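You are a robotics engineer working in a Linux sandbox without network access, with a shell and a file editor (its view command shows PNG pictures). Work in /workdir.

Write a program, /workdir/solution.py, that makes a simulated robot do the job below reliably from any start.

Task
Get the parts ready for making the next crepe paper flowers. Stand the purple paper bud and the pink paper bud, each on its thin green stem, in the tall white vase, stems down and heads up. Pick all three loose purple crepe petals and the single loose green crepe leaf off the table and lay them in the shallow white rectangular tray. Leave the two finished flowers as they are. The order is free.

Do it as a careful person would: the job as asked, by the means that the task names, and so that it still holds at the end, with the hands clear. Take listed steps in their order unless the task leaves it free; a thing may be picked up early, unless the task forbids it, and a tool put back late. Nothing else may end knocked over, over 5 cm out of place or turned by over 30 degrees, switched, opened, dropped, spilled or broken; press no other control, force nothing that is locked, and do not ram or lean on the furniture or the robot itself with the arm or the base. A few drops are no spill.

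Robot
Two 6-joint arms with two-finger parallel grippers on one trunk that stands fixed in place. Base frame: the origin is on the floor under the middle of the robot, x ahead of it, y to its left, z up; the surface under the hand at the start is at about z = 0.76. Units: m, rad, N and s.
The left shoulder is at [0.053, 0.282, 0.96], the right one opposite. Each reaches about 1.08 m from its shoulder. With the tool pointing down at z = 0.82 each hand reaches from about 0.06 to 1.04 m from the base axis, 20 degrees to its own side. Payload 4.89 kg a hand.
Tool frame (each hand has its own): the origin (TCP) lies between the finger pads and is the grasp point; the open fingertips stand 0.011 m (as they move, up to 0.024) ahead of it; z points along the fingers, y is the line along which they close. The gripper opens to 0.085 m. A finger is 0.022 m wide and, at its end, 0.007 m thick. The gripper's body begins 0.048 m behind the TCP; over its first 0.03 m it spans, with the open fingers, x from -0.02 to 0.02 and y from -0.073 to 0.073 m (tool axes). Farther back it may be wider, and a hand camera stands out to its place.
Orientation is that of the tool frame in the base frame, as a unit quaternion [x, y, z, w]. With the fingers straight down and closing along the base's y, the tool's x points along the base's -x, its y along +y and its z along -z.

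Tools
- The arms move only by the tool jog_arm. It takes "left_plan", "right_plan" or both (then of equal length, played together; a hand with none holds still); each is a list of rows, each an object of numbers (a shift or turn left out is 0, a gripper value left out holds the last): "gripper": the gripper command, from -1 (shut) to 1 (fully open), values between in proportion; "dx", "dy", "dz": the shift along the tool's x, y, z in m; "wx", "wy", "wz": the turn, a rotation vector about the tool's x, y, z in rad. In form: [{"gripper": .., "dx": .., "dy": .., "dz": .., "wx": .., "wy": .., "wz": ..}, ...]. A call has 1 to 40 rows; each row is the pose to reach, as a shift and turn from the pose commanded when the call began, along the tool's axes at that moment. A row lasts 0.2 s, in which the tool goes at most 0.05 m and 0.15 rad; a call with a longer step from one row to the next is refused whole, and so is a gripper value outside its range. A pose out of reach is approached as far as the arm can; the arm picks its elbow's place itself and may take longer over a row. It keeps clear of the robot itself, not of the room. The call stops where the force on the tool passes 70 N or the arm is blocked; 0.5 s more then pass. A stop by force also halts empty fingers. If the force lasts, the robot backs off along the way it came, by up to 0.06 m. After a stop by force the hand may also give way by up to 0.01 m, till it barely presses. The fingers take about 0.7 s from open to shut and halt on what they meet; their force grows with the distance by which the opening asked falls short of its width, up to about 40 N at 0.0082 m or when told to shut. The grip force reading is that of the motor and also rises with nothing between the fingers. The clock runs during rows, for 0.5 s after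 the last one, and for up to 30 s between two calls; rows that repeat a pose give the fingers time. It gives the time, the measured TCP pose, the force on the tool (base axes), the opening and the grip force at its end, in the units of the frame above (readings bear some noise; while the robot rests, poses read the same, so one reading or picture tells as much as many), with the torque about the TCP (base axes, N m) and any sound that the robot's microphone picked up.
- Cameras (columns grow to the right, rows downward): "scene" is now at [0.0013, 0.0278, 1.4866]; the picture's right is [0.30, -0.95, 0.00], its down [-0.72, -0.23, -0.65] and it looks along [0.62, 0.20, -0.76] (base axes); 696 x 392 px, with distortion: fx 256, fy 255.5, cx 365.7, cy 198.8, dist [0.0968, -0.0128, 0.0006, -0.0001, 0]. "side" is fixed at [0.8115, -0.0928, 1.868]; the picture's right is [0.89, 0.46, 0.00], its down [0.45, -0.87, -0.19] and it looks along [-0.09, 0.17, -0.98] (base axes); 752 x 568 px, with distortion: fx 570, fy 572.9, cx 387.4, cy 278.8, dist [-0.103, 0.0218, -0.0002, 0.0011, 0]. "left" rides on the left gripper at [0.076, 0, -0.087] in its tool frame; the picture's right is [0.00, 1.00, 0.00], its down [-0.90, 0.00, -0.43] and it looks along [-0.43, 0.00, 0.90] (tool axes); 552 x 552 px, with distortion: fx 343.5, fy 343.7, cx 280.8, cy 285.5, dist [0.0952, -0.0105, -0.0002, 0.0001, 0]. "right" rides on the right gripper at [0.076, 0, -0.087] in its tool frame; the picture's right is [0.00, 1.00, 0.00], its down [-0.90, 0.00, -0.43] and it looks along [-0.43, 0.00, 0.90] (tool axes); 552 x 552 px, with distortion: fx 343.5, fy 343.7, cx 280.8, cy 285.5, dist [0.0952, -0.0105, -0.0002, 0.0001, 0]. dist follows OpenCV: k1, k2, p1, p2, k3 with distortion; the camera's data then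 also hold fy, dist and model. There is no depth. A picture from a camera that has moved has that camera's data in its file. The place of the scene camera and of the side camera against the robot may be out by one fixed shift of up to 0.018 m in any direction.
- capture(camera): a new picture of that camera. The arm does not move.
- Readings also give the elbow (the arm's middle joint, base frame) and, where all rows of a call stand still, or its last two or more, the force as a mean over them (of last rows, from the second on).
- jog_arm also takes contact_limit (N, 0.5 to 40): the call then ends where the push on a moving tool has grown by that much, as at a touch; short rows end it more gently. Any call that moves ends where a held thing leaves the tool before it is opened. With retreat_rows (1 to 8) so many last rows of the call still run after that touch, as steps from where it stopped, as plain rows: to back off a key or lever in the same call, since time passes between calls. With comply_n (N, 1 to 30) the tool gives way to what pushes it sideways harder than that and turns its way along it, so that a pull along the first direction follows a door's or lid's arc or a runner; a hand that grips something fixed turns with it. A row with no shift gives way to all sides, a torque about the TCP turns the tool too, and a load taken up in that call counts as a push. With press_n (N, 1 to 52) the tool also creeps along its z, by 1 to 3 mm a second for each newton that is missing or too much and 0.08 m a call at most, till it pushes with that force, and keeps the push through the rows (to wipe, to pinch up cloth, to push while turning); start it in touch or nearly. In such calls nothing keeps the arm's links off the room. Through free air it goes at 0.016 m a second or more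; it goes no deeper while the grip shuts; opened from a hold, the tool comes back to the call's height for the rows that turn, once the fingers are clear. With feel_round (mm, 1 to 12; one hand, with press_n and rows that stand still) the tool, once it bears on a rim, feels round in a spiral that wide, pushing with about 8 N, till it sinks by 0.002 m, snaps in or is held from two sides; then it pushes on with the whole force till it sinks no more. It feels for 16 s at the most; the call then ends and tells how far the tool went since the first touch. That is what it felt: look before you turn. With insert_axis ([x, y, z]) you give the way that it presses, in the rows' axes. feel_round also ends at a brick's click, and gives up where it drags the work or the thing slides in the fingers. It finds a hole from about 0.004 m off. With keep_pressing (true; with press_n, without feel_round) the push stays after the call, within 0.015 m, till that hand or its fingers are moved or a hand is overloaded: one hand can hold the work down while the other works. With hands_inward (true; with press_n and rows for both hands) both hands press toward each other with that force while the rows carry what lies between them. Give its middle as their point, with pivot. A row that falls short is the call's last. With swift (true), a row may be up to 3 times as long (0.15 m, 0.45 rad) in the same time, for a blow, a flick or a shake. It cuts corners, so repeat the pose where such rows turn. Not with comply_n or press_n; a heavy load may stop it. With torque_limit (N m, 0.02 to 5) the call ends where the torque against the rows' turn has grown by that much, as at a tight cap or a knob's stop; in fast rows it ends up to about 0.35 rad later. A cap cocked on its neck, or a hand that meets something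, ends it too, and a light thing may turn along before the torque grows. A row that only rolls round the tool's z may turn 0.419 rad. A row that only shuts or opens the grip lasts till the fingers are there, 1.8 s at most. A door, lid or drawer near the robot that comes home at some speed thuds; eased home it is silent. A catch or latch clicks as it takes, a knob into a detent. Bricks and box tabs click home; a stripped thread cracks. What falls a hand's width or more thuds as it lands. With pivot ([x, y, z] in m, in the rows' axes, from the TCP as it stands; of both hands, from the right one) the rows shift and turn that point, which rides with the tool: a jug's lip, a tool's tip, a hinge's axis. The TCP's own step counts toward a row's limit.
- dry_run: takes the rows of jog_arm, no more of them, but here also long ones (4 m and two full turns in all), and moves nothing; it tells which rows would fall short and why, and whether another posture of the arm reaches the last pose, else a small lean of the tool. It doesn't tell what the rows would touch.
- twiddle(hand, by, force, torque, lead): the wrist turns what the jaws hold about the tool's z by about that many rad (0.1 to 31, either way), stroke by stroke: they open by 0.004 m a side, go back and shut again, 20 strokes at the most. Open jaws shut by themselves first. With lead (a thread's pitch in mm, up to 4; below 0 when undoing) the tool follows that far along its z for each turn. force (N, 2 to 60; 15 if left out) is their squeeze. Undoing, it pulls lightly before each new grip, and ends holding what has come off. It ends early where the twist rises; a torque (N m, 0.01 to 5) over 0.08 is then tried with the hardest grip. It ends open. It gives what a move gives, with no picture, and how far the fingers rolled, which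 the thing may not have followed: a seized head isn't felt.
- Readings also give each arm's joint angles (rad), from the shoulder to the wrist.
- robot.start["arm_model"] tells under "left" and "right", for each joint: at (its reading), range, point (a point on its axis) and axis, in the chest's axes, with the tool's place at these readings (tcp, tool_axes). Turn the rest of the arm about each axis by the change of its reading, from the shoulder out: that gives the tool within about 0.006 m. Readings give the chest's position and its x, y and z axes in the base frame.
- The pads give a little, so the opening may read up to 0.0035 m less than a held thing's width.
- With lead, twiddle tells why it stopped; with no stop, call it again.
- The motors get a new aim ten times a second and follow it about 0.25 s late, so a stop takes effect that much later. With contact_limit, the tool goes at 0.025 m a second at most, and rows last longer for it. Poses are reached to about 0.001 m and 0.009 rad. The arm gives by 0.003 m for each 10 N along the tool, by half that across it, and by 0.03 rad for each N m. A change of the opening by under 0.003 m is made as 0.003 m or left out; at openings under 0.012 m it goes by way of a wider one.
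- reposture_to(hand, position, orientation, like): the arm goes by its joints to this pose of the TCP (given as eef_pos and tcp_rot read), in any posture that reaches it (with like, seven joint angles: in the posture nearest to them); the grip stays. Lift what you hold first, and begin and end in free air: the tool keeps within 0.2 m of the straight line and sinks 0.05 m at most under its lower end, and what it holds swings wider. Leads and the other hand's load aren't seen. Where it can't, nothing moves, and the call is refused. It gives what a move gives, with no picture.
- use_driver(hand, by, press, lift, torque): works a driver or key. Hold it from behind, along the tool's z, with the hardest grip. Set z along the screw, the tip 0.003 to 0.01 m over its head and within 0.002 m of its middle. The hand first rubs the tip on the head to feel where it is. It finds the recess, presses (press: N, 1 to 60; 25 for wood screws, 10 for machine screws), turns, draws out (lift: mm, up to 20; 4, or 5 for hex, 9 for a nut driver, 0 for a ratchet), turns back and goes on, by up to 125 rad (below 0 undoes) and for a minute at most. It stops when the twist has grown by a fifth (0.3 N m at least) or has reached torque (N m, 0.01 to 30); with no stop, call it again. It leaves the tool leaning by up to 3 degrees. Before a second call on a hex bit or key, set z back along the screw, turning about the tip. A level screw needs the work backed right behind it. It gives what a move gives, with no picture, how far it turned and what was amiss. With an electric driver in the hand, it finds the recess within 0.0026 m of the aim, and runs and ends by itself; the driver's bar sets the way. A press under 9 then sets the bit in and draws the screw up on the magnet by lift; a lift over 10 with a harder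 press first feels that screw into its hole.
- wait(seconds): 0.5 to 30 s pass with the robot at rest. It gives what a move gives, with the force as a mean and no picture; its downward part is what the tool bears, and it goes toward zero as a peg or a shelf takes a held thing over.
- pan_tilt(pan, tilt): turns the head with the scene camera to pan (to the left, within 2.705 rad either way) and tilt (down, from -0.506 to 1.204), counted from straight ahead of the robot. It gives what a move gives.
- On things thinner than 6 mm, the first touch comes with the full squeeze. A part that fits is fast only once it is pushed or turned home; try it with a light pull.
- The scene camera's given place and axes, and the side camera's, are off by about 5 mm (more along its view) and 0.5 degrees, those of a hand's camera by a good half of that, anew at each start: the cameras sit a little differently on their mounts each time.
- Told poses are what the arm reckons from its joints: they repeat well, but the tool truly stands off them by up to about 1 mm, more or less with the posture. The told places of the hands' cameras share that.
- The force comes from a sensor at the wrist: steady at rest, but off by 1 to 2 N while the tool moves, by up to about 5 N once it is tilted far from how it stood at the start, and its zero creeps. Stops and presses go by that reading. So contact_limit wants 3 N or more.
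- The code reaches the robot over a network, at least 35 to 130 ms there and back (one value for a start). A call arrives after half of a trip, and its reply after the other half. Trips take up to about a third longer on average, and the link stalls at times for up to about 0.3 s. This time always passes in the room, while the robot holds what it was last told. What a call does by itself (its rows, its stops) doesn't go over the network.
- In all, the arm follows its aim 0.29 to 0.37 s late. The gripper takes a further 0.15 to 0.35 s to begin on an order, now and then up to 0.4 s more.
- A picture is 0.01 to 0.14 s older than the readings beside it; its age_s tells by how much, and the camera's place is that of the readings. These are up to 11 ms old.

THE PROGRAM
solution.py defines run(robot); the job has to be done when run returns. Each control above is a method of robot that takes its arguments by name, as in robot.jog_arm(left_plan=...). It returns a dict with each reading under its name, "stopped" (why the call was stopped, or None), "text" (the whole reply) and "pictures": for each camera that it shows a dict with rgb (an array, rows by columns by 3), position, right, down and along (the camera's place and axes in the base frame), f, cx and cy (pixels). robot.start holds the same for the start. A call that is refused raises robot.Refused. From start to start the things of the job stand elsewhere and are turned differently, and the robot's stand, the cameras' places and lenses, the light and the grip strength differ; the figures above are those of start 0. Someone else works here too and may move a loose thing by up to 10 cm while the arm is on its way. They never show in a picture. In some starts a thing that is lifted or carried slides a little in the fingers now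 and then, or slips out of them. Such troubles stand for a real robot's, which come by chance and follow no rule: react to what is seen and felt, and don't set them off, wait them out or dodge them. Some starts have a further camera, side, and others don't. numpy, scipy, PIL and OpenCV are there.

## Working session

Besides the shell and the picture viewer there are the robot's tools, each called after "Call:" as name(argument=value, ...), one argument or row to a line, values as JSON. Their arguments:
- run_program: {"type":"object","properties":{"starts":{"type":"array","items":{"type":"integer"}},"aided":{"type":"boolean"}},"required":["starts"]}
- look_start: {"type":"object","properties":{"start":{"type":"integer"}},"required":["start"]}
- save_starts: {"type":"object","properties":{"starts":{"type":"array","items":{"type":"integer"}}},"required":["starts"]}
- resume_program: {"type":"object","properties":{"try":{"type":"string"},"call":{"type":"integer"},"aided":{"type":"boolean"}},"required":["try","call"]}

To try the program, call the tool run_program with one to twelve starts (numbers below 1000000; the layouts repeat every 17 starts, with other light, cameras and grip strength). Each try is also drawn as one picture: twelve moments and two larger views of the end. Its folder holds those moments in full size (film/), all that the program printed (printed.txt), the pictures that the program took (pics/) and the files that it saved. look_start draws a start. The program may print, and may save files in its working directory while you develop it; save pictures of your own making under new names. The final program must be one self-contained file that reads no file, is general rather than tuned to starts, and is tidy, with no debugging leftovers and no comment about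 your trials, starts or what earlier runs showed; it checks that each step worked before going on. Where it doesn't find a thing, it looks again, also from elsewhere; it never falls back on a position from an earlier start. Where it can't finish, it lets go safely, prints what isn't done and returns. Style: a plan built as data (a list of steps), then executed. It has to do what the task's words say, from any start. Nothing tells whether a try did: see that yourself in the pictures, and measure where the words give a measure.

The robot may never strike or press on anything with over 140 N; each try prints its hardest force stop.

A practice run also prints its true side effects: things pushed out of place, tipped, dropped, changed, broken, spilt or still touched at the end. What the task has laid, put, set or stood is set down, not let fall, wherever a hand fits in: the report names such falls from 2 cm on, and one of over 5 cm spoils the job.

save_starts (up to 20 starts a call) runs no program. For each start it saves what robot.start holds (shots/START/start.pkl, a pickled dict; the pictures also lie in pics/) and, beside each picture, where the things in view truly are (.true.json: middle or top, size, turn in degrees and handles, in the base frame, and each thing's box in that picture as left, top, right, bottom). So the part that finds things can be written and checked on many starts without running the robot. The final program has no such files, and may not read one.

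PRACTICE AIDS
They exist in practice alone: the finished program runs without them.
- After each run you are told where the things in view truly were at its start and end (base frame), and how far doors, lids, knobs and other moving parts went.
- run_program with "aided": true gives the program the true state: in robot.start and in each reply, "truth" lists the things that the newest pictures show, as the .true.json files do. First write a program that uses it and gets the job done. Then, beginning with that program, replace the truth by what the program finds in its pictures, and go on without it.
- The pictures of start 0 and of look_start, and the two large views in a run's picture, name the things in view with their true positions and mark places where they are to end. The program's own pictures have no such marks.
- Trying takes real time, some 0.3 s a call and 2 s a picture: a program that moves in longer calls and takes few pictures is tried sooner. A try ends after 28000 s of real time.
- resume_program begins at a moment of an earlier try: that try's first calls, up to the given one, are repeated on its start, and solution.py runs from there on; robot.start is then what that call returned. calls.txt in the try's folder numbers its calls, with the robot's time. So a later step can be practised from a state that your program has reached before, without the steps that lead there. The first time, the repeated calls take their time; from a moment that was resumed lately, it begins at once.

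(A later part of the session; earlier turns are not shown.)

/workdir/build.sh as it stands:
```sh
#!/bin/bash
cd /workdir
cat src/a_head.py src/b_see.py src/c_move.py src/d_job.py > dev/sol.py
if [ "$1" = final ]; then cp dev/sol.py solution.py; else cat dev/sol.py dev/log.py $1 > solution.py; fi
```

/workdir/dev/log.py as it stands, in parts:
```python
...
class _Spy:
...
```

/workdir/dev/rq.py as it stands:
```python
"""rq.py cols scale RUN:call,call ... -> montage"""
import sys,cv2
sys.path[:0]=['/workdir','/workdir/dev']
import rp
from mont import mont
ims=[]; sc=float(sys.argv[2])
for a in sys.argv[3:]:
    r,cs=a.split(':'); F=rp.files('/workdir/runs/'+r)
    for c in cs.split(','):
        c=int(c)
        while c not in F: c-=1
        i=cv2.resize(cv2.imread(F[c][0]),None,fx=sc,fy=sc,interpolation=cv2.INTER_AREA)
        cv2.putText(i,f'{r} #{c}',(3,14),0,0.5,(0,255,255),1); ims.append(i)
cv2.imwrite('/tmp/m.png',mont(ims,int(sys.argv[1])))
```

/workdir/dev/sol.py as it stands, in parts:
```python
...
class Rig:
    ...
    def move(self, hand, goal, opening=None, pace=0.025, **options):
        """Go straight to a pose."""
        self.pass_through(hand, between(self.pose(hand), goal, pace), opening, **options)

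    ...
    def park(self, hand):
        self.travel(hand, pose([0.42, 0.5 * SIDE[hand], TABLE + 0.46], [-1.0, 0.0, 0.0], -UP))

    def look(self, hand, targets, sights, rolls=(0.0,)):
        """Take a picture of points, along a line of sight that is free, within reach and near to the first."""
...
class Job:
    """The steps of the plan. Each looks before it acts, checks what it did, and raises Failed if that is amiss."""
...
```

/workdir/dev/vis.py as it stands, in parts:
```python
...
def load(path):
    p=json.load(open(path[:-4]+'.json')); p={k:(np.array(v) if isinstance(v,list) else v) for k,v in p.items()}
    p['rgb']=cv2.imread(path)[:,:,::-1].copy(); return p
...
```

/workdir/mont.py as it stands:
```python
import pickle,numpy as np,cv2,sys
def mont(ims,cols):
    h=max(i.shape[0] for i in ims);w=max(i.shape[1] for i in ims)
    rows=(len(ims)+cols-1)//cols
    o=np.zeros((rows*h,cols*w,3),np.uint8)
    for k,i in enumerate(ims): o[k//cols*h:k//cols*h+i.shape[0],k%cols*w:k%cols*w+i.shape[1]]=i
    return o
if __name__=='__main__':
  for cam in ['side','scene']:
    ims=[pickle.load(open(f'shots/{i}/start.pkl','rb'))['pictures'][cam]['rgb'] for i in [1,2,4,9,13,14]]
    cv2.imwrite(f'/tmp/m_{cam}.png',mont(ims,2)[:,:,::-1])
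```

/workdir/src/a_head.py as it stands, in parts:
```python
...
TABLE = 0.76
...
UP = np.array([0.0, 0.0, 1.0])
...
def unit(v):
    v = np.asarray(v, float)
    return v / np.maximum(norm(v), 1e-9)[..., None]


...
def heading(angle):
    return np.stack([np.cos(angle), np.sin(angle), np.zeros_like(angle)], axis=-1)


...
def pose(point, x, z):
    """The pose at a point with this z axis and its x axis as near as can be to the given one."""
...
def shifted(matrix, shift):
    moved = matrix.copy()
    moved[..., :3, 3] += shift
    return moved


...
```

```bash
cd /workdir; grep -v truth runs/018_start182/log.txt | sed -n '275,435p' | cut -c1-190 | grep -v "^>> \(draw\|put\|get\|lift\|next\|lay_in\|survey\)" | grep -v "find_vase\|find_tray" | awk '/survey/{skip=1} {print}' | grep -v "gap 0.08"; sed -n '88,93p' runs/018_start182/calls.txt | cut -c1-400
```

```text
   #133 right 1 rows  t 235.0 [0.4763, 0.1143, 0.8117] gap 0.0012 F [-0.2, -0.5, 0.1] 
   #134 right 5 rows {'contact_limit': 3} t 236.8 [0.4766, 0.1145, 0.7929] gap 0.0012 F [0.3, -0.6, 0.3] 
>> let_go [., right, 0.02]
   #135 right 1 rows  t 238.2 [0.4766, 0.1145, 0.7929] gap 0.0203 F [0.1, -0.6, 0.3] 
   #136 right 6 rows  t 240.2 [0.4763, 0.1142, 0.897] gap 0.0203 F [0.2, -0.5, -0.1] 
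>> check_tray [., right, petal]
>> look_at_tray [., right]
   #138 capture right
  = look_at_tray . (0.2s)
  covered {'leaf': np.float32(0.82), 'petal': np.float32(1.25)}
  = attempt True (4.6s)
>> attempt [., [lay_in_tray, petal]]
  = next_loose Piece([ 0.6653 -0.0313],-165deg,79x38) (0.0s)
>> take_piece [., right, petal, Piece([ 0.6653 -0.0313],-165deg,79x38)]
>> look_closer [., right, petal, Piece([ 0.6653 -0.0313],-165deg,79x38)]
   #140 capture right
  = look_closer [Piece([ 0.6659 -0.026 ],177deg,77x37), .] (0.2s)
   #141 right 5 rows  t 249.4 [0.7856, 0.0588, 0.8883] gap 0.0363 F [0.5, -0.2, -0.6] 
   #142 right 3 rows  t 250.8 [0.6997, -0.0267, 0.8881] gap 0.0363 F [0.1, -0.9, -0.3] 
   #143 capture right
>> land [., right, Pose([ 0.7004 -0.0262  0.783 ],x[-1.    0.05  0.  ],z[-0. -0. -1.])]
   #144 right 4 rows  t 252.5 [0.7005, -0.0263, 0.7988] gap 0.0363 F [0.1, -0.6, 0.9] 
   #145 right 6 rows {'contact_limit': 3} t 254.4 [0.7002, -0.026, 0.7833] gap 0.0363 F [0.5, -0.6, 0.9] stopped in row 6 (right hand): the force on the tool changed by as much as was asked;
>> pinch [., right, petal]
   #146 right 2 rows {'press_n': 4} t 256.4 [0.7011, -0.0253, 0.7845] gap 0.0031 F [3.1, 1.4, 3.6] 
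   #147 right 4 rows {'contact_limit': 10} t 257.7 [0.701, -0.0254, 0.7849] gap 0.002 F [1.5, -0.1, -2.0] stopped in row 3 (right hand): the force on the tool changed by as much as was asked
!! FAILED Failed("the right hand did not get to its place (stopped in row 3 (right hand): the force on the tool changed by as much as was asked; the commanded pose now lies on the row's line
   #148 right 1 rows  t 259.1 [0.7002, -0.0257, 0.7849] gap 0.0133 F [0.4, -1.0, 0.0] 
   #149 right 6 rows  t 261.1 [0.7001, -0.0257, 0.8899] gap 0.0133 F [0.6, -1.1, -0.1] 
   #150 right 3 rows  t 262.7 [0.7004, -0.0259, 0.9998] gap 0.0133 F [0.2, -0.2, -0.3] 
   #151 right 14 rows  t 266.3 [0.4229, -0.5006, 1.2204] gap 0.0133 F [0.5, -1.3, -1.0] 
   #153 capture left
   #155 capture right
   #157 capture left
   #159 capture right
  = next_loose Piece([ 0.6652 -0.0352],-158deg,80x34) (2.1s)
>> take_piece [., left, petal, Piece([ 0.6652 -0.0352],-158deg,80x34)]
>> look_closer [., left, petal, Piece([ 0.6652 -0.0352],-158deg,80x34)]
   #162 capture left
  = look_closer [Piece([ 0.6629 -0.0313],-166deg,86x33), .] (0.2s)
   #163 left 17 rows  t 288.4 [0.7838, 0.0561, 0.8875] gap 0.0363 F [0.3, -0.9, 0.4] 
   #164 left 3 rows  t 289.8 [0.697, -0.0277, 0.8883] gap 0.0363 F [-0.5, -0.9, 0.2] 
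   #165 capture left
>> land [., left, Pose([ 0.6978 -0.0278  0.783 ],x[-0.97 -0.24  0.  ],z[-0. -0. -1.])]
   #166 left 4 rows  t 291.5 [0.6977, -0.0275, 0.7988] gap 0.0363 F [-0.4, -0.9, -0.1] 
   #167 left 6 rows {'contact_limit': 3} t 293.4 [0.6976, -0.0285, 0.7831] gap 0.0367 F [0.2, -0.7, 1.5] stopped in row 6 (left hand): the force on the tool changed by as much as was asked; 
>> pinch [., left, petal]
   #168 left 2 rows {'press_n': 4} t 295.9 [0.6974, -0.0243, 0.785] gap 0.0086 F [-1.9, 9.2, 5.2] 
   #169 left 4 rows {'contact_limit': 10} t 296.9 [0.6974, -0.025, 0.7859] gap 0.0055 F [0.9, -2.0, 1.4] stopped in row 2 (left hand): the force on the tool changed by as much as was asked; 
!! FAILED Failed("the left hand did not get to its place (stopped in row 2 (left hand): the force on the tool changed by as much as was asked; the commanded pose now lies on the row's line, 
   #170 left 1 rows  t 299.7 [0.6973, -0.0249, 0.7847] gap 0.0129 F [-0.1, -0.7, 1.1] 
   #171 left 6 rows  t 301.7 [0.6973, -0.0267, 0.8896] gap 0.0129 F [-0.4, -0.6, 0.5] 
   #172 left 3 rows  t 303.2 [0.782, 0.0581, 0.8899] gap 0.0129 F [-0.5, 0.2, -0.2] 
   #173 left 15 rows  t 307.1 [0.4209, 0.5003, 1.2197] gap 0.0129 F [-0.3, -1.2, 0.3] 
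   #175 capture left
   #177 capture right
   #179 capture left
   #181 capture right
  = next_loose Piece([ 0.6668 -0.0384],-154deg,80x35) (2.2s)
>> take_piece [., right, petal, Piece([ 0.6668 -0.0384],-154deg,80x35)]
>> look_closer [., right, petal, Piece([ 0.6668 -0.0384],-154deg,80x35)]
   #184 capture right
  = look_closer [Piece([ 0.665  -0.0344],-165deg,82x33), .] (0.2s)
   #185 right 3 rows  t 326.1 [0.6952, -0.0288, 0.9994] gap 0.0363 F [0.2, -0.5, 0.1] 
   #186 right 3 rows  t 327.6 [0.6948, -0.0288, 0.8887] gap 0.0363 F [0.2, -0.2, 0.4] 
   #187 capture right
>> land [., right, Pose([ 0.6945 -0.0289  0.783 ],x[-0.96 -0.27  0.  ],z[-0. -0. -1.])]
   #188 right 4 rows  t 329.3 [0.6945, -0.0287, 0.799] gap 0.0363 F [0.1, -1.0, -0.1] 
   #189 right 6 rows {'contact_limit': 3} t 331.2 [0.6944, -0.0286, 0.7834] gap 0.0363 F [0.3, -0.5, 1.9] stopped in row 6 (right hand): the force on the tool changed by as much as was asked
>> pinch [., right, petal]
   #190 right 2 rows {'press_n': 4} t 333.0 [0.6949, -0.0273, 0.7855] gap 0.0031 F [2.5, 1.8, 3.3] 
   #191 right 4 rows {'contact_limit': 10} t 334.3 [0.695, -0.0274, 0.7858] gap 0.0027 F [2.6, 1.9, -0.8] stopped in row 3 (right hand): the force on the tool changed by as much as was asked
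!! FAILED Failed("the right hand did not get to its place (stopped in row 3 (right hand): the force on the tool changed by as much as was asked; the commanded pose now lies on the row's line
   #192 right 1 rows  t 335.7 [0.694, -0.0285, 0.7858] gap 0.0125 F [0.5, -1.0, 0.3] 
   #193 right 6 rows  t 337.7 [0.6943, -0.0287, 0.8905] gap 0.0125 F [1.1, -0.7, 0.6] 
   #194 right 3 rows  t 339.2 [0.6942, -0.0288, 1.0004] gap 0.0125 F [0.6, -0.9, -0.3] 
   #195 right 14 rows  t 342.9 [0.4192, -0.4984, 1.2216] gap 0.0125 F [0.2, -0.7, 0.2] 
   #197 capture left
   #199 capture right
   #201 capture left
   #203 capture right
  = next_loose Piece([ 0.6683 -0.0422],-148deg,80x32) (2.1s)
>> take_piece [., right, petal, Piece([ 0.6683 -0.0422],-148deg,80x32)]
>> look_closer [., right, petal, Piece([ 0.6683 -0.0422],-148deg,80x32)]
   #206 capture right
  = look_closer [Piece([ 0.6661 -0.0375],-158deg,81x26), .] (0.2s)
   #207 right 2 rows  t 363.4 [0.6885, -0.0321, 1.0003] gap 0.0355 F [0.1, -0.3, 0.5] 
   #208 right 3 rows  t 364.9 [0.6888, -0.0318, 0.8878] gap 0.0355 F [0.8, -0.6, 0.3] 
   #209 capture right
>> land [., right, Pose([ 0.689  -0.0323  0.783 ],x[-0.93 -0.38  0.  ],z[-0. -0. -1.])]
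   #210 right 4 rows  t 366.6 [0.6897, -0.0327, 0.7988] gap 0.0355 F [0.7, -0.6, 0.5] 
   #211 right 6 rows {'contact_limit': 3} t 368.5 [0.6895, -0.0318, 0.7834] gap 0.0359 F [-0.1, -0.7, 1.5] stopped in row 6 (right hand): the force on the tool changed by as much as was aske
>> pinch [., right, petal]
   #212 right 2 rows {'press_n': 4} t 370.9 [0.6898, -0.0314, 0.7853] gap 0.0016 F [-0.5, 0.2, 5.0] 
   #213 right 5 rows {'contact_limit': 10} t 372.4 [0.6889, -0.0317, 0.7879] gap 0.0016 F [-0.3, -0.6, 0.0] stopped in row 4 (right hand): the force on the tool changed by as much as was ask
!! FAILED Failed("the right hand did not get to its place (stopped in row 4 (right hand): the force on the tool changed by as much as was asked; the commanded pose now lies on the row's line
88 149.0 s jog_arm
89 150.9 s jog_arm
90 157.3 s jog_arm
91 158.8 s jog_arm
92 160.7 s jog_arm
93 162.7 s jog_arm
```

```bash
cd /workdir; python dev/rq.py 3 0.9 018_start182:87,143,165,187,209,355; grep "truth crepe petal" runs/018_start182/log.txt | grep "\[0.6[3-7]" | awk '!s[$0]++' | cut -c1-200 | head -30
```

```text
        truth crepe petal [0.667, -0.018, 0.761] {'lies_open': 1.0}
        truth crepe petal [0.669, -0.025, 0.777] {'lies_open': 0.8}
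        truth crepe petal [0.667, -0.03, 0.771] {'lies_open': 0.77}
        truth crepe petal [0.668, -0.033, 0.772] {'lies_open': 0.76}
        truth crepe petal [0.669, -0.036, 0.772] {'lies_open': 0.59}
        truth crepe petal [0.672, -0.044, 0.77] {'lies_open': 0.57}
        truth crepe petal [0.671, -0.042, 0.764] {'lies_open': 0.76}
        truth crepe petal [0.658, -0.04, 0.764] {'lies_open': 0.76}
        truth crepe petal [0.633, -0.041, 0.764] {'lies_open': 0.77}
```

View /tmp/m.png

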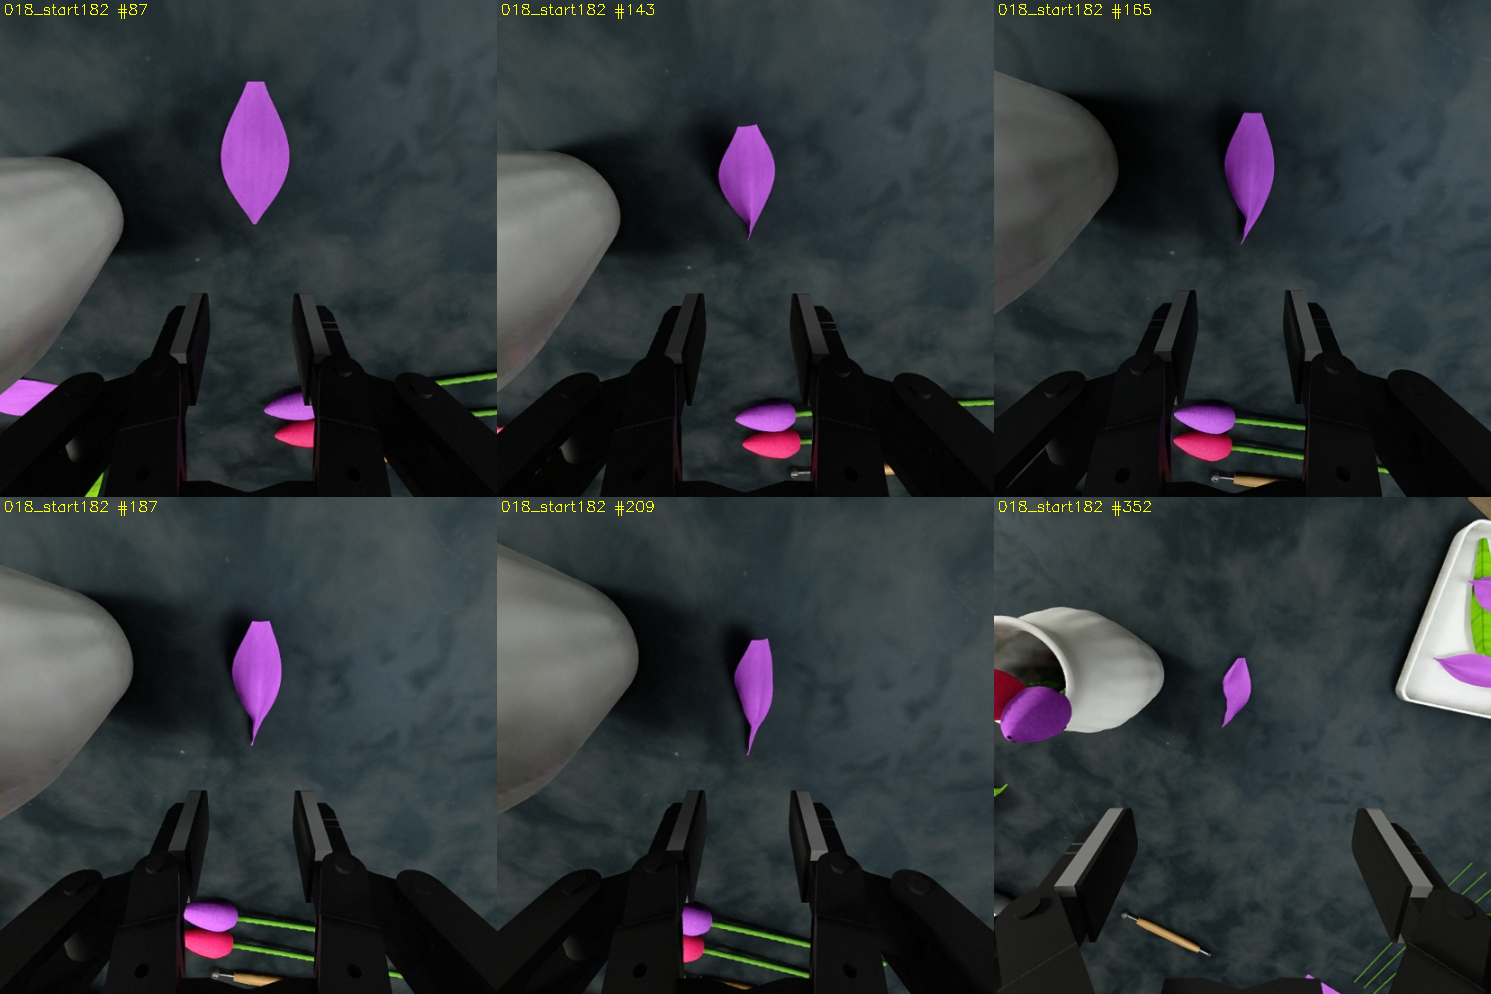

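```bash
cd /workdir; cat > dev/pinches.py <<'E'
import sys,glob,re
for pre in sys.argv[1:]:
  for d in sorted(glob.glob('/workdir/runs/'+pre+'*')):
    L=[l for l in open(d+'/log.txt') if 'truth' not in l]
    for i,l in enumerate(L):
        if l.startswith('>> pinch'):
            def p(s):
                m=re.search(r' t ([\d.]+) \[([^\]]*)\] gap ([-\d.]+) F \[([^\]]*)\]',s); return float(m[1]),[float(x) for x in m[2].split(',')],float(m[3]),[float(x) for x in m[4].split(',')]
            a,b,c=p(L[i-1]),p(L[i+1]),p(L[i+2])
            print(d.split('/')[-1],l.split(',')[1],l.split(',')[2].strip()[:-1],'dur %.1f'%(b[0]-a[0]),'xy',b[1][:2],'z',a[1][2],b[1][2],'gap',b[2],'F',b[3],'| lift',round(c[1][2]-b[1][2],4),c[2],'STOP' if 'stopped' in L[i+2] else '')
E
python dev/pinches.py 017 018 | cut -c1-170; grep -v truth runs/018_start182/log.txt | sed -n '600,715p' | cut -c1-170 | grep -v "find_vase\|find_tray" | tail -62
```

```text
017_start0  right leaf dur 2.2 xy [0.715, -0.2487] z 0.7831 0.7843 gap 0.0015 F [-0.1, 0.6, 5.5] | lift 0.0161 0.0015 
017_start0  right petal dur 1.7 xy [0.8412, -0.2169] z 0.7829 0.7844 gap 0.0013 F [-0.1, 0.9, 4.6] | lift 0.0166 0.0013 
017_start0  left petal dur 6.6 xy [0.8569, 0.1591] z 0.7829 0.7839 gap 0.0015 F [-0.2, -0.4, 3.6] | lift 0.0167 0.0015 
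017_start0  left petal dur 6.6 xy [0.7606, 0.023] z 0.783 0.784 gap 0.0015 F [-0.1, 0.1, 3.8] | lift 0.0165 0.0015 
017_start1  right leaf dur 6.3 xy [0.668, -0.3972] z 0.7826 0.7835 gap 0.002 F [-1.2, -0.1, 4.9] | lift 0.0158 0.0016 
017_start1  left petal dur 1.8 xy [0.8105, 0.0075] z 0.783 0.7843 gap 0.0012 F [-0.4, -0.8, 3.5] | lift 0.016 0.0012 
017_start1  right petal dur 6.4 xy [0.7117, -0.1245] z 0.7825 0.7834 gap 0.0016 F [-0.5, -0.4, 2.9] | lift 0.0165 0.0016 
017_start1  right petal dur 1.7 xy [0.7778, -0.386] z 0.7824 0.7835 gap 0.0012 F [0.3, 0.0, 4.3] | lift 0.0163 0.0012 
017_start13  right leaf dur 1.8 xy [0.5675, -0.3481] z 0.7825 0.7838 gap 0.0012 F [0.2, -0.6, 3.2] | lift 0.0166 0.0012 
017_start13  right petal dur 2.4 xy [0.6918, -0.3172] z 0.7826 0.7838 gap 0.0012 F [0.3, 0.1, 3.4] | lift 0.0168 0.0012 
017_start13  left petal dur 2.8 xy [0.707, 0.0586] z 0.7826 0.7837 gap 0.0012 F [-1.1, 1.0, 4.5] | lift 0.0161 0.0012 
017_start13  right petal dur 6.5 xy [0.6116, -0.0766] z 0.7826 0.7836 gap 0.0021 F [-0.4, 0.1, 3.9] | lift 0.0177 0.0021 
017_start3  right leaf dur 10.8 xy [0.6659, -0.2991] z 0.7836 0.7846 gap 0.002 F [-1.0, -0.5, 5.6] | lift 0.0163 0.002 
017_start3  right petal dur 2.2 xy [0.7778, -0.286] z 0.7837 0.7846 gap 0.0012 F [0.3, -0.2, 2.4] | lift 0.0167 0.0012 
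017_start3  left petal dur 1.8 xy [0.8068, 0.1114] z 0.7817 0.7829 gap 0.0016 F [-0.5, 0.4, 4.5] | lift 0.0161 0.0016 
017_start3  right petal dur 8.2 xy [0.6832, 0.0013] z 0.7839 0.7849 gap 0.0016 F [-0.3, -0.5, 2.9] | lift 0.0164 0.0016 
017_start5  right leaf dur 6.7 xy [0.4767, -0.2008] z 0.7835 0.7847 gap 0.0015 F [0.0, -0.9, 3.3] | lift 0.017 0.0015 
017_start5  right petal dur 1.7 xy [0.723, -0.208] z 0.7839 0.7852 gap 0.0015 F [-0.2, 0.2, 4.7] | lift 0.0158 0.0015 
017_start5  left petal dur 6.4 xy [0.7587, 0.2106] z 0.7823 0.7834 gap 0.0015 F [-0.3, 1.1, 4.9] | lift 0.0164 0.0015 
017_start5  left petal dur 2.3 xy [0.662, 0.075] z 0.7823 0.7833 gap 0.0011 F [0.8, 0.4, 2.4] | lift 0.0167 0.0011 
017_start9  right leaf dur 2.2 xy [0.5667, -0.3986] z 0.783 0.7836 gap 0.0016 F [-0.5, -0.5, 4.5] | lift 0.0169 0.0016 
017_start9  left petal dur 6.4 xy [0.7086, 0.0078] z 0.7831 0.7841 gap 0.0016 F [-0.7, 0.1, 5.0] | lift 0.0166 0.0016 
017_start9  right petal dur 6.4 xy [0.6766, -0.387] z 0.7826 0.7837 gap 0.002 F [-1.0, -0.3, 3.4] | lift 0.0159 0.002 
017_start9  right petal dur 6.3 xy [0.6115, -0.1262] z 0.7826 0.7837 gap 0.0016 F [-1.9, -0.2, 6.0] | lift 0.0166 0.0016 
018_start172  right leaf dur 6.8 xy [0.6671, -0.3479] z 0.7831 0.7842 gap 0.002 F [-0.3, 0.0, 3.0] | lift 0.0162 0.002 
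018_start172  left petal dur 6.6 xy [0.8061, 0.0602] z 0.7827 0.7837 gap 0.0017 F [-1.2, 0.0, 2.4] | lift 0.0164 0.0017 
018_start172  right petal dur 6.3 xy [0.7732, -0.4139] z 0.7829 0.784 gap 0.002 F [-0.4, 0.1, 3.6] | lift 0.0167 0.002 
018_start172  right petal dur 1.7 xy [0.7102, -0.0767] z 0.7832 0.7843 gap 0.0014 F [-0.9, 0.1, 5.2] | lift 0.0161 0.0014 
018_start172  right petal dur 1.9 xy [0.5889, -0.2282] z 0.7831 0.7841 gap 0.0017 F [0.0, 2.7, 5.4] | lift 0.0164 0.0017 
018_start174  right leaf dur 1.8 xy [0.6147, -0.2474] z 0.7831 0.7839 gap 0.0016 F [-0.2, 0.5, 2.3] | lift 0.0167 0.0016 
018_start174  left petal dur 1.9 xy [0.7581, 0.1608] z 0.7828 0.7837 gap 0.0016 F [0.2, -0.5, 3.7] | lift 0.0166 0.0016 
018_start174  right petal dur 1.8 xy [0.7275, -0.2808] z 0.7828 0.7839 gap 0.0016 F [0.6, 0.2, 4.4] | lift 0.0162 0.0016 
018_start174  left petal dur 2.2 xy [0.6608, 0.0259] z 0.7828 0.7838 gap 0.0016 F [0.8, -0.2, 2.7] | lift 0.0169 0.0016 
018_start176  right leaf dur 2.4 xy [0.7153, -0.2504] z 0.7832 0.7846 gap 0.0016 F [-0.4, 0.0, 3.2] | lift 0.0167 0.0016 
018_start176  left petal dur 2.4 xy [0.8612, 0.159] z 0.7827 0.7839 gap 0.0013 F [0.0, -0.2, 3.9] | lift 0.0157 0.0013 
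018_start176  left petal dur 2.2 xy [0.7485, 0.0601] z 0.7829 0.7839 gap 0.0013 F [-0.1, 1.2, 4.4] | lift 0.017 0.0013 
018_start176  right petal dur 6.6 xy [0.8394, -0.2171] z 0.7834 0.7844 gap 0.0016 F [-1.0, 0.0, 4.7] | lift 0.0162 0.0016 
018_start177  right leaf dur 6.3 xy [0.7159, -0.2482] z 0.783 0.7841 gap 0.002 F [-0.7, -0.9, 2.9] | lift 0.0167 0.002 
018_start177  left petal dur 2.0 xy [0.8602, 0.1607] z 0.7819 0.7833 gap 0.0012 F [-0.5, 0.4, 4.2] | lift 0.0167 0.0012 
018_start177  left petal dur 2.5 xy [0.7643, 0.0236] z 0.7821 0.7832 gap 0.0012 F [1.1, 0.4, 2.8] | lift 0.0173 0.0012 
018_start178  right leaf dur 6.3 xy [0.6143, -0.2482] z 0.7825 0.7836 gap 0.0019 F [-0.1, 0.0, 3.6] | lift 0.0168 0.0019 
018_start178  left petal dur 2.0 xy [0.7571, 0.1605] z 0.7826 0.7837 gap 0.0013 F [0.5, 0.3, 3.7] | lift 0.0171 0.0013 
018_start178  right petal dur 2.1 xy [0.7227, -0.3133] z 0.7825 0.7836 gap 0.0013 F [-0.2, -0.2, 3.5] | lift 0.0163 0.0013 
018_start178  left petal dur 6.6 xy [0.6598, 0.0242] z 0.7826 0.7838 gap 0.0016 F [0.6, -0.4, 3.4] | lift 0.0166 0.0016 
018_start180  right leaf dur 1.7 xy [0.6155, -0.2491] z 0.7829 0.7843 gap 0.0015 F [-0.3, 0.3, 2.7] | lift 0.0171 0.0015 
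018_start180  left petal dur 7.2 xy [0.7592, 0.1619] z 0.7827 0.7838 gap 0.0015 F [-0.3, 0.5, 5.2] | lift 0.0162 0.0015 
018_start180  right petal dur 1.9 xy [0.7254, -0.2037] z 0.783 0.7842 gap 0.0011 F [-1.6, 0.5, 4.1] | lift 0.0165 0.0011 
018_start180  left petal dur 1.9 xy [0.6634, 0.0244] z 0.7827 0.7838 gap 0.0011 F [-0.4, 1.3, 5.0] | lift 0.0165 0.0011 
018_start181  right leaf dur 6.3 xy [0.666, -0.3491] z 0.7827 0.7841 gap 0.0016 F [-0.8, 0.3, 3.2] | lift 0.0159 0.0016 
018_start181  left petal dur 1.8 xy [0.8085, 0.0618] z 0.7831 0.7842 gap 0.0012 F [0.1, -0.5, 4.1] | lift 0.0161 0.0012 
018_start181  right petal dur 1.8 xy [0.7783, -0.3374] z 0.7829 0.7839 gap 0.0012 F [-0.5, -0.3, 3.4] | lift 0.0164 0.0012 
018_start181  right petal dur 6.3 xy [0.7116, -0.0755] z 0.7829 0.784 gap 0.0016 F [-0.5, -0.2, 3.3] | lift 0.0166 0.0016 
018_start182  right leaf dur 6.6 xy [0.6676, -0.2982] z 0.7833 0.7846 gap 0.002 F [0.5, -0.7, 2.8] | lift 0.0161 0.002 
018_start182  left petal dur 2.4 xy [0.8078, 0.1088] z 0.7831 0.7843 gap 0.0016 F [0.0, -0.3, 3.0] | lift 0.0161 0.0016 
018_start182  right petal dur 6.4 xy [0.7125, -0.0273] z 0.7833 0.7845 gap 0.0016 F [-0.9, -1.7, 4.8] | lift 0.0057 0.0 STOP
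018_start182  right petal dur 1.9 xy [0.7736, -0.3102] z 0.7834 0.7844 gap 0.0012 F [-1.0, -0.4, 4.6] | lift 0.0163 0.0012 
018_start182  right petal dur 2.0 xy [0.7011, -0.0253] z 0.7833 0.7845 gap 0.0031 F [3.1, 1.4, 3.6] | lift 0.0004 0.002 STOP
018_start182  left petal dur 2.5 xy [0.6974, -0.0243] z 0.7831 0.785 gap 0.0086 F [-1.9, 9.2, 5.2] | lift 0.0009 0.0055 STOP
018_start182  right petal dur 1.8 xy [0.6949, -0.0273] z 0.7834 0.7855 gap 0.0031 F [2.5, 1.8, 3.3] | lift 0.0003 0.0027 STOP
018_start182  right petal dur 2.4 xy [0.6898, -0.0314] z 0.7834 0.7853 gap 0.0016 F [-0.5, 0.2, 5.0] | lift 0.0026 0.0016 STOP
018_start182  right petal dur 1.9 xy [0.6601, -0.0339] z 0.7841 0.7876 gap 0.002 F [2.2, -3.2, 7.5] | lift 0.0026 0.0016 STOP
018_start184  right leaf dur 6.6 xy [0.6677, -0.2971] z 0.7829 0.784 gap 0.0017 F [0.0, -0.3, 3.1] | lift 0.0164 0.0017 
018_start184  left petal dur 6.6 xy [0.8241, 0.1497] z 0.7834 0.7844 gap 0.002 F [-0.2, -0.2, 3.2] | lift 0.0161 0.002 
018_start184  right petal dur 2.4 xy [0.672, -0.0263] z 0.783 0.7841 gap 0.0013 F [-0.4, -1.0, 4.7] | lift 0.0164 0.0013 
018_start184  right petal dur 6.3 xy [0.7893, -0.2677] z 0.7828 0.7839 gap 0.0017 F [-0.9, -0.8, 4.8] | lift 0.0166 0.0017 
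018_start185  right leaf dur 6.5 xy [0.6668, -0.346] z 0.783 0.784 gap 0.0016 F [0.5, 0.5, 4.3] | lift 0.0168 0.0016 
018_start185  left petal dur 6.3 xy [0.8092, 0.0628] z 0.7828 0.7841 gap 0.0016 F [-0.1, 0.0, 3.9] | lift 0.0164 0.0016 
018_start185  right petal dur 6.3 xy [0.7898, -0.3169] z 0.7829 0.784 gap 0.0016 F [0.7, 0.0, 3.7] | lift 0.0163 0.0016 
018_start185  right petal dur 6.3 xy [0.6735, -0.059] z 0.7829 0.784 gap 0.0016 F [0.0, 0.1, 2.6] | lift 0.017 0.0016 
018_start186  right leaf dur 1.9 xy [0.5256, -0.3559] z 0.7828 0.7841 gap 0.0012 F [-0.3, 0.2, 2.4] | lift 0.0165 0.0012 
018_start186  left petal dur 1.9 xy [0.8078, 0.0637] z 0.7829 0.7839 gap 0.0012 F [-0.3, 0.9, 4.2] | lift 0.0163 0.0012 
018_start186  right petal dur 6.7 xy [0.711, -0.0757] z 0.7825 0.7841 gap 0.0016 F [-1.4, 0.2, 5.1] | lift 0.0167 0.0016 
018_start186  right petal dur 6.4 xy [0.7738, -0.3588] z 0.7828 0.7841 gap 0.0016 F [-0.6, 0.6, 2.9] | lift 0.0164 0.0016 
   #318 right 4 rows  t 555.8 [0.6674, -0.0434, 0.8024] gap 0.0144 F [0.0, -1.3, 2.3] 
   #319 right 6 rows {'contact_limit': 3} t 557.3 [0.6704, -0.0439, 0.7931] gap 0.0137 F [0.3, -1.7, 0.4] stopped in row 5 (right hand): the force on the tool changed by 
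   #320 right 4 rows {'contact_limit': 3} t 558.6 [0.6705, -0.0443, 0.7906] gap 0.014 F [0.9, -0.5, 1.2] stopped in row 3 (right hand): the force on the tool changed by a
>> slide [., right, [-0.06  0.    0.  ]]
   #321 right 6 rows {'press_n': 4} t 560.6 [0.6102, -0.044, 0.7864] gap 0.0129 F [2.2, -0.3, 2.4] 
>> lift [., right]
   #322 right 6 rows  t 562.6 [0.5903, -0.0363, 0.8888] gap 0.0129 F [0.2, -1.0, 0.0] 
>> look_closer [., right, petal, Piece([ 0.609  -0.0464],-142deg,81x24)]
   #323 right 2 rows  t 564.6 [0.5481, 0.0057, 0.8892] gap 0.085 F [0.6, -1.3, 0.3] 
   #324 right 9 rows  t 567.2 [0.7022, 0.0294, 1.0435] gap 0.085 F [0.2, -0.7, -0.5] 
   #325 right 2 rows  t 568.4 [0.6594, -0.0141, 1.0422] gap 0.085 F [0.1, 0.1, -0.1] 
   #326 capture right
  = look_closer [Piece([ 0.6703 -0.0412],-146deg,83x34), .] (0.2s)
  = plan_slide [Pose([ 0.6755 -0.0438  0.7857],x[-0.88  0.43 -0.2 ],z[ 0.18 -0.09 -0.98]), [-0.06  0.    0.  ]] (0.2s)
   #327 right 2 rows  t 570.8 [0.7022, 0.0283, 1.043] gap 0.0144 F [0.8, -0.4, 0.1] 
   #328 right 9 rows  t 573.6 [0.6562, 0.0849, 0.8886] gap 0.0144 F [1.0, -0.6, 0.2] 
   #329 right 3 rows  t 575.0 [0.6561, -0.0349, 0.8879] gap 0.0144 F [0.1, -0.7, 0.1] 
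   #330 capture right
>> land [., right, Pose([ 0.6755 -0.0438  0.7857],x[-0.88  0.43 -0.2 ],z[ 0.18 -0.09 -0.98])]
   #331 right 4 rows  t 576.7 [0.6727, -0.0424, 0.8017] gap 0.0144 F [0.8, -0.9, 0.2] 
   #332 right 6 rows {'contact_limit': 3} t 578.4 [0.675, -0.0435, 0.7909] gap 0.0144 F [-0.3, -0.7, 0.4] stopped in row 5 (right hand): the force on the tool changed by 
   #333 right 3 rows {'contact_limit': 3} t 579.6 [0.675, -0.0433, 0.7894] gap 0.0144 F [0.1, -0.9, 0.0] stopped in row 3 (right hand): the force on the tool changed by a
>> slide [., right, [-0.06  0.    0.  ]]
   #334 right 7 rows {'press_n': 4} t 581.8 [0.6158, -0.0433, 0.7863] gap 0.014 F [3.9, -0.7, 4.4] 
>> lift [., right]
   #335 right 6 rows  t 583.8 [0.5956, -0.0347, 0.8875] gap 0.0144 F [0.3, -0.9, -0.4] 
>> look_closer [., right, petal, Piece([ 0.6103 -0.0412],-146deg,83x34)]
   #336 right 2 rows  t 585.9 [0.5538, 0.0079, 0.8877] gap 0.085 F [0.6, -1.0, 0.4] 
   #337 right 9 rows  t 588.5 [0.7038, 0.029, 1.0434] gap 0.085 F [0.5, -0.2, -0.5] 
   #338 right 2 rows  t 589.7 [0.6622, -0.0134, 1.0431] gap 0.085 F [0.9, -0.5, -0.4] 
   #339 capture right
  = look_closer [Piece([ 0.6563 -0.0403],-152deg,83x35), .] (0.2s)
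  = plan_slide [Pose([ 0.6527 -0.0335  0.7839],x[-0.53 -0.85  0.  ],z[-0. -0. -1.]), [-0.06  0.    0.  ]] (0.2s)
   #340 right 2 rows  t 592.1 [0.7047, 0.0297, 1.0427] gap 0.0137 F [0.8, -0.5, -0.3] 
   #341 right 4 rows  t 593.7 [0.6524, 0.0862, 1.0001] gap 0.0137 F [0.6, -0.7, 0.1] 
   #342 right 4 rows  t 595.3 [0.6531, -0.0329, 0.889] gap 0.0137 F [0.7, -0.9, 0.1] 
   #343 capture right
>> land [., right, Pose([ 0.6527 -0.0335  0.7839],x[-0.53 -0.85  0.  ],z[-0. -0. -1.])]
   #344 right 4 rows  t 597.0 [0.6519, -0.0339, 0.7991] gap 0.0137 F [0.8, -0.2, 0.0] 
   #345 right 6 rows {'contact_limit': 3} t 598.6 [0.6528, -0.0336, 0.7898] gap 0.0137 F [0.3, -0.6, 0.1] stopped in row 5 (right hand): the force on the tool changed by 
   #346 right 4 rows {'contact_limit': 3} t 600.0 [0.6533, -0.0334, 0.786] gap 0.0137 F [0.2, -0.3, 1.3] stopped in row 4 (right hand): the force on the tool changed by a
>> slide [., right, [-0.06  0.    0.  ]]
   #347 right 7 rows {'press_n': 4} t 602.2 [0.5937, -0.0338, 0.7855] gap 0.014 F [2.9, -1.1, 4.8] 
>> lift [., right]
   #348 right 6 rows  t 604.2 [0.5923, -0.0342, 0.8885] gap 0.0137 F [0.7, -0.7, -0.1] 
>> look_closer [., right, petal, Piece([ 0.5963 -0.0403],-152deg,83x35)]
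   #349 right 3 rows  t 606.4 [0.5925, 0.0862, 0.8886] gap 0.085 F [0.2, -1.3, 0.0] 
   #350 right 5 rows  t 608.3 [0.6884, 0.0318, 1.0436] gap 0.085 F [0.7, 0.0, 0.5] 
   #351 right 2 rows  t 609.6 [0.6476, -0.01, 1.0436] gap 0.085 F [0.9, -0.4, -0.1] 
   #352 capture right
  = look_closer [Piece([ 0.6314 -0.0403],-156deg,84x35), .] (0.2s)
   #353 right 2 rows  t 611.9 [0.6902, 0.0327, 1.0439] gap 0.0363 F [0.8, -0.5, 0.3] 
   #354 right 2 rows  t 613.1 [0.7435, 0.0515, 1.0004] gap 0.0363 F [0.9, -0.8, 0.4] 
   #355 right 4 rows  t 614.7 [0.659, -0.0331, 0.8872] gap 0.0363 F [0.3, -0.9, -0.2] 
   #356 capture right
>> land [., right, Pose([ 0.6589 -0.0332  0.783 ],x[-0.79 -0.62  0.  ],z[-0. -0. -1.])]
   #357 right 4 rows  t 616.4 [0.6602, -0.0334, 0.7991] gap 0.0363 F [0.5, -1.0, 0.5] 
   #358 right 6 rows {'contact_limit': 3} t 618.3 [0.6594, -0.0329, 0.7841] gap 0.0363 F [0.7, -1.0, 1.5] stopped in row 6 (right hand): the force on the tool changed by 
>> pinch [., right, petal]
   #359 right 2 rows {'press_n': 4} t 620.2 [0.6601, -0.0339, 0.7876] gap 0.002 F [2.2, -3.2, 7.5] 
   #360 right 5 rows {'contact_limit': 10} t 621.8 [0.6596, -0.0339, 0.7902] gap 0.0016 F [1.6, -2.2, 0.7] stopped in row 5 (right hand): the force on the tool changed by
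!! FAILED Failed("the right hand did not get to its place (stopped in row 5 (right hand): the force on the tool changed by as much as was asked; the commanded pose now li
```

```bash
cd /workdir; ls dev; cat dev/x_tip.py | head -80; grep -l "resume\|arm_model" dev/*.py
```

```text
data.py
e1.py
e2.py
e3.py
e4.py
e5.py
ed.py
lg.sh
log.py
m.py
pinches.py
rp.py
rq.py
sol.py
t_clut.py
t_hand.py
t_held.py
t_plan.py
t_see.py
trays.py
vis.py
x_arch.py
x_end.py
x_tip.py
xlib.py


# ---- experiment: tip pinches
def run(robot):
    import random
    robot = _Spy(robot)
    job = Job(robot); rig = job.rig
    for step in PREPARATION: job.attempt(step)
    job.survey()
    def truth(hand, near, kind):
        T = [t for t in robot.capture(camera=hand)['truth'] if t['name'] == 'crepe ' + kind]
        return min(T, key=lambda t: norm(np.array(t['centre']) - near))
    def state(hand, tag, near, kind):
        t = truth(hand, near, kind)
        loc = placed(np.linalg.inv(rig.pose(hand)), np.array([t['centre']]))[0]
        return f"{tag}#{_N[0]} c{(loc*1000).round().astype(int)} o{t['lies_open']}", loc, t
    petals = sorted(job.scene.loose['petal'], key=lambda p: -p.middle[1])[:2]
    series = [[(-6, 0), (-3, 0), (-3, 0)], [(-4, 0), (-4, 0), (-2, 0)], [(6, 9), (6, 7), (6, 5)], [(2, 6), (2, 6), (2, 4)]]
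    random.shuffle(series)
    for kind, piece, modes in zip(['petal', 'petal', 'leaf'], petals + job.scene.loose['leaf'][:1], series[:2] + [[(2, 0), (6, 0)]]):
        hand = min(HANDS, key=lambda hand: span(piece.middle - rig.arms[hand].base))
        rig.park(OTHER[hand])
        axis = None
        for n, gap in modes:
            out = [f'{kind} {n},{gap}']
            try:
                piece, clutter = job.look_closer(hand, kind, piece)
                def tip_of(piece, axis):
                    al = (piece.outline - piece.middle) @ axis
                    return at_height(piece.outline[al > al.max() - 0.002].mean(axis=0), TABLE) + 0.001 * axis
                al = (piece.outline - piece.middle) @ piece.axis; ac = (piece.outline - piece.middle) @ np.cross(UP, piece.axis)
                w = [np.ptp(ac[s * al > piece.length / 2 - 0.004]) for s in (1, -1)]
                axis = piece.axis * ((1 if w[0] < w[1] else -1) if axis is None else np.sign(axis @ piece.axis))
                tool = on_table(tip_of(piece, axis) - n / 1000 * axis, -axis, -UP, 0.036)
                rig.travel(hand, backed_off(tool, APPROACH), WIDE)
                closer = job.find_again(rig.see(hand), kind, piece, 0.012)
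                if closer is not None:
                    out.append(f'd{((tip_of(closer, axis) - tip_of(piece, axis)) @ axis * 1000):.1f}')
                    tool = shifted(tool, tip_of(closer, axis) - tip_of(piece, axis))
                rig.set_jaws(hand, 0.036)
                job.land(hand, tool)
                out.append(state(hand, 'down', origin(tool), kind)[0])
                rig.set_jaws(hand, gap / 1000, stages=2, press_n=4)
                out.append(f"gap {rig.opening(hand)}")
                low = rig.pose(hand)
                try:
                    job.lift(hand); high = rig.pose(hand)
                    rig.move(hand, shifted(high, 0.1 * UP), pace=0.04); rig.move(hand, high, pace=0.04)
                    s, loc, t = state(hand, 'HELD', origin(high), kind)
                    out.append(s if loc[2] < 0.08 else 'lost')
                    if loc[2] < 0.08: job.set_down(hand, shifted(low, 0.006 * UP), 0.02)
                except Failed as e:
                    out.append(str(e)[:60]); job.lift(hand)
                rig.look_down(hand, piece.middle[None], 0.3)
                out.append('laid o%s' % truth(hand, origin(low), kind)['lies_open'])
            except (Failed, TypeError, IndexError, ValueError) as e: out.append(repr(e))
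            print(' | '.join(out))
dev/sol.py
```

```bash
cd /workdir; python - <<'E'
import pickle
s=pickle.load(open('shots/12/start.pkl','rb'))
open('dev/resume_head.py','w').write('''

# ---- resume support
_MODEL = %r
def _resumed(robot):
    robot = _Spy(robot)
    robot.start = dict(robot.start, arm_model=_MODEL); robot.start['chest position'] = %r
    job = Job(robot)
    return robot, job, job.rig
''' % (s['arm_model'], list(s['chest position'])))
E
cat > dev/x_snag.py <<'E'

def run(robot):
    robot, job, rig = _resumed(robot)
    job.scene.vase = np.array([0.68, -0.151, TABLE])
    rig.move('right', shifted(rig.pose('right'), [0, 0, 0.15]))
    rig.park('right')
    tip = np.array([[0.705, -0.027, TABLE]])
    for a in (-1.5, -0.7):
        try:
            rig.look('left', tip, np.array([d * unit(heading(a) - s * UP) for s in (0.55, 0.7, 0.9) for d in (0.2, 0.23, 0.26)]))
        except Failed as e: print(e)
E
cat dev/resume_head.py dev/x_snag.py > /tmp/x.py; ./build.sh /tmp/x.py
```

```text
(no output)
```

Call:
resume_program(
  try="018_start182",
  call=93,
  aided=true,
)

```text
start 182: the program ran to its end; ended at 180 s after 9 calls; force stops 0; side effects: none; picture: runs/019_start182/film.png
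truly, at the start (base frame, m): paper bud middle [0.884, 0.076, 0.767], turned -88.0 degrees; tall vase middle [0.68, -0.151, 0.855], turned 149.0 degrees; paper bud middle [0.925, 0.081, 0.767], turned -91.0 degrees; crepe petal middle [0.837, -0.264, 0.761], its own corners [[0.824, -0.239, 0.762], [0.818, -0.279, 0.762], [0.853, -0.283, 0.762], [0.855, -0.242, 0.762]], 100% lying open; petal tray middle [0.427, 0.141, 0.771], turned 22.0 degrees; crepe petal middle [0.667, -0.018, 0.761], its own corners [[0.641, -0.03, 0.762], [0.681, -0.039, 0.762], [0.687, -0.003, 0.762], [0.646, 0.002, 0.761]], 100% lying open; crepe petal middle [0.763, 0.106, 0.761], its own corners [[0.741, 0.088, 0.762], [0.781, 0.089, 0.762], [0.778, 0.125, 0.762], [0.738, 0.12, 0.761]], 100% lying open; crepe leaf middle [0.6, -0.3, 0.762], its own corners [[0.557, -0.314, 0.76], [0.631, -0.314, 0.76], [0.63, -0.286, 0.766], [0.556, -0.29, 0.766]], 100% lying open
truly, at the end (base frame, m): paper bud middle [0.884, 0.076, 0.767], turned -88.0 degrees; tall vase middle [0.68, -0.151, 0.855], turned 149.0 degrees; paper bud middle [0.925, 0.081, 0.767], turned -91.0 degrees; crepe petal middle [0.837, -0.264, 0.761], its own corners [[0.824, -0.239, 0.762], [0.818, -0.279, 0.762], [0.853, -0.283, 0.762], [0.855, -0.242, 0.762]], 100% lying open; petal tray middle [0.427, 0.14, 0.771], turned 22.0 degrees; crepe petal middle [0.669, -0.025, 0.777], its own corners [[0.648, -0.039, 0.787], [0.682, -0.038, 0.764], [0.681, -0.013, 0.762], [0.646, -0.011, 0.783]], 80% lying open; crepe petal middle [0.392, 0.129, 0.774], its own corners [[0.373, 0.147, 0.768], [0.387, 0.109, 0.767], [0.408, 0.114, 0.768], [0.399, 0.154, 0.768]], 86% lying open; crepe leaf middle [0.419, 0.139, 0.769],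 its own corners [[0.399, 0.099, 0.769], [0.448, 0.154, 0.774], [0.43, 0.171, 0.767], [0.381, 0.115, 0.765]], 100% lying open; ball tool middle [0.975, 0.078, 0.765], turned -86.0 degrees; florist wire middle [0.76, 0.353, 0.761]; florist wire middle [0.76, 0.374, 0.761]; florist wire middle [0.76, 0.395, 0.761]; pink paper flower middle [1.025, -0.311, 0.792], turned -90.0 degrees; crumpled paper scrap middle [1.067, -0.132, 0.772], turned 10.0 degrees; light green florist tape middle [0.7, 0.45, 0.766], turned -90.0 degrees
truly, parts that move: glue gun switch turns from -12 (shut) to 12 (open) degrees: -12 at the start, -12 to -12 on the way, -12 at the end; glue gun trigger turns from 0 (shut) to 18 (open) degrees: -0 at the start, -0 to -0 on the way, -0 at the end; pliers handle turns from 0 (shut) to 24 (open) degrees: 12 at the start, 12 to 12 on the way, 12 at the end
```

```bash
cd /workdir; ls runs/019_start182/pics | tail; grep -v truth runs/019_start182/log.txt; python - <<'E'
import glob,cv2,numpy as np
f=sorted(glob.glob('/workdir/runs/019_start182/pics/*left.png'))[-2:]
cv2.imwrite('/tmp/m.png',np.hstack([cv2.resize(cv2.imread(x)[130:330,180:400],None,fx=3.3,fy=3.3,interpolation=cv2.INTER_CUBIC) for x in f]))
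E
```

```text
122_left.json
122_left.png
127_left.json
127_left.png
   #1 right 6 rows  t 164.8 [0.7121, -0.0276, 1.0417] gap 0.0129 F [0.3, -0.4, 0.2] 
   #2 right 13 rows  t 168.3 [0.4209, -0.4992, 1.2209] gap 0.0129 F [0.2, -1.1, -0.3] 
   #3 left 15 rows  t 173.1 [0.7341, 0.0408, 0.8804] gap 0.085 F [-1.9, -0.8, -0.3] 
   #4 left 1 rows  t 175.1 [0.7334, 0.0396, 0.8526] gap 0.085 F [-1.9, -0.8, 0.0] 
   #5 capture left
   #6 left 1 rows  t 176.3 [0.7331, 0.0394, 0.8791] gap 0.085 F [-1.9, -0.7, 0.1] 
   #7 left 6 rows  t 178.3 [0.6623, 0.0749, 0.8808] gap 0.085 F [-0.6, -0.3, 0.2] 
   #8 left 2 rows  t 179.5 [0.6609, 0.0146, 0.8616] gap 0.085 F [-0.8, -0.3, 0.3] 
   #9 capture left
```

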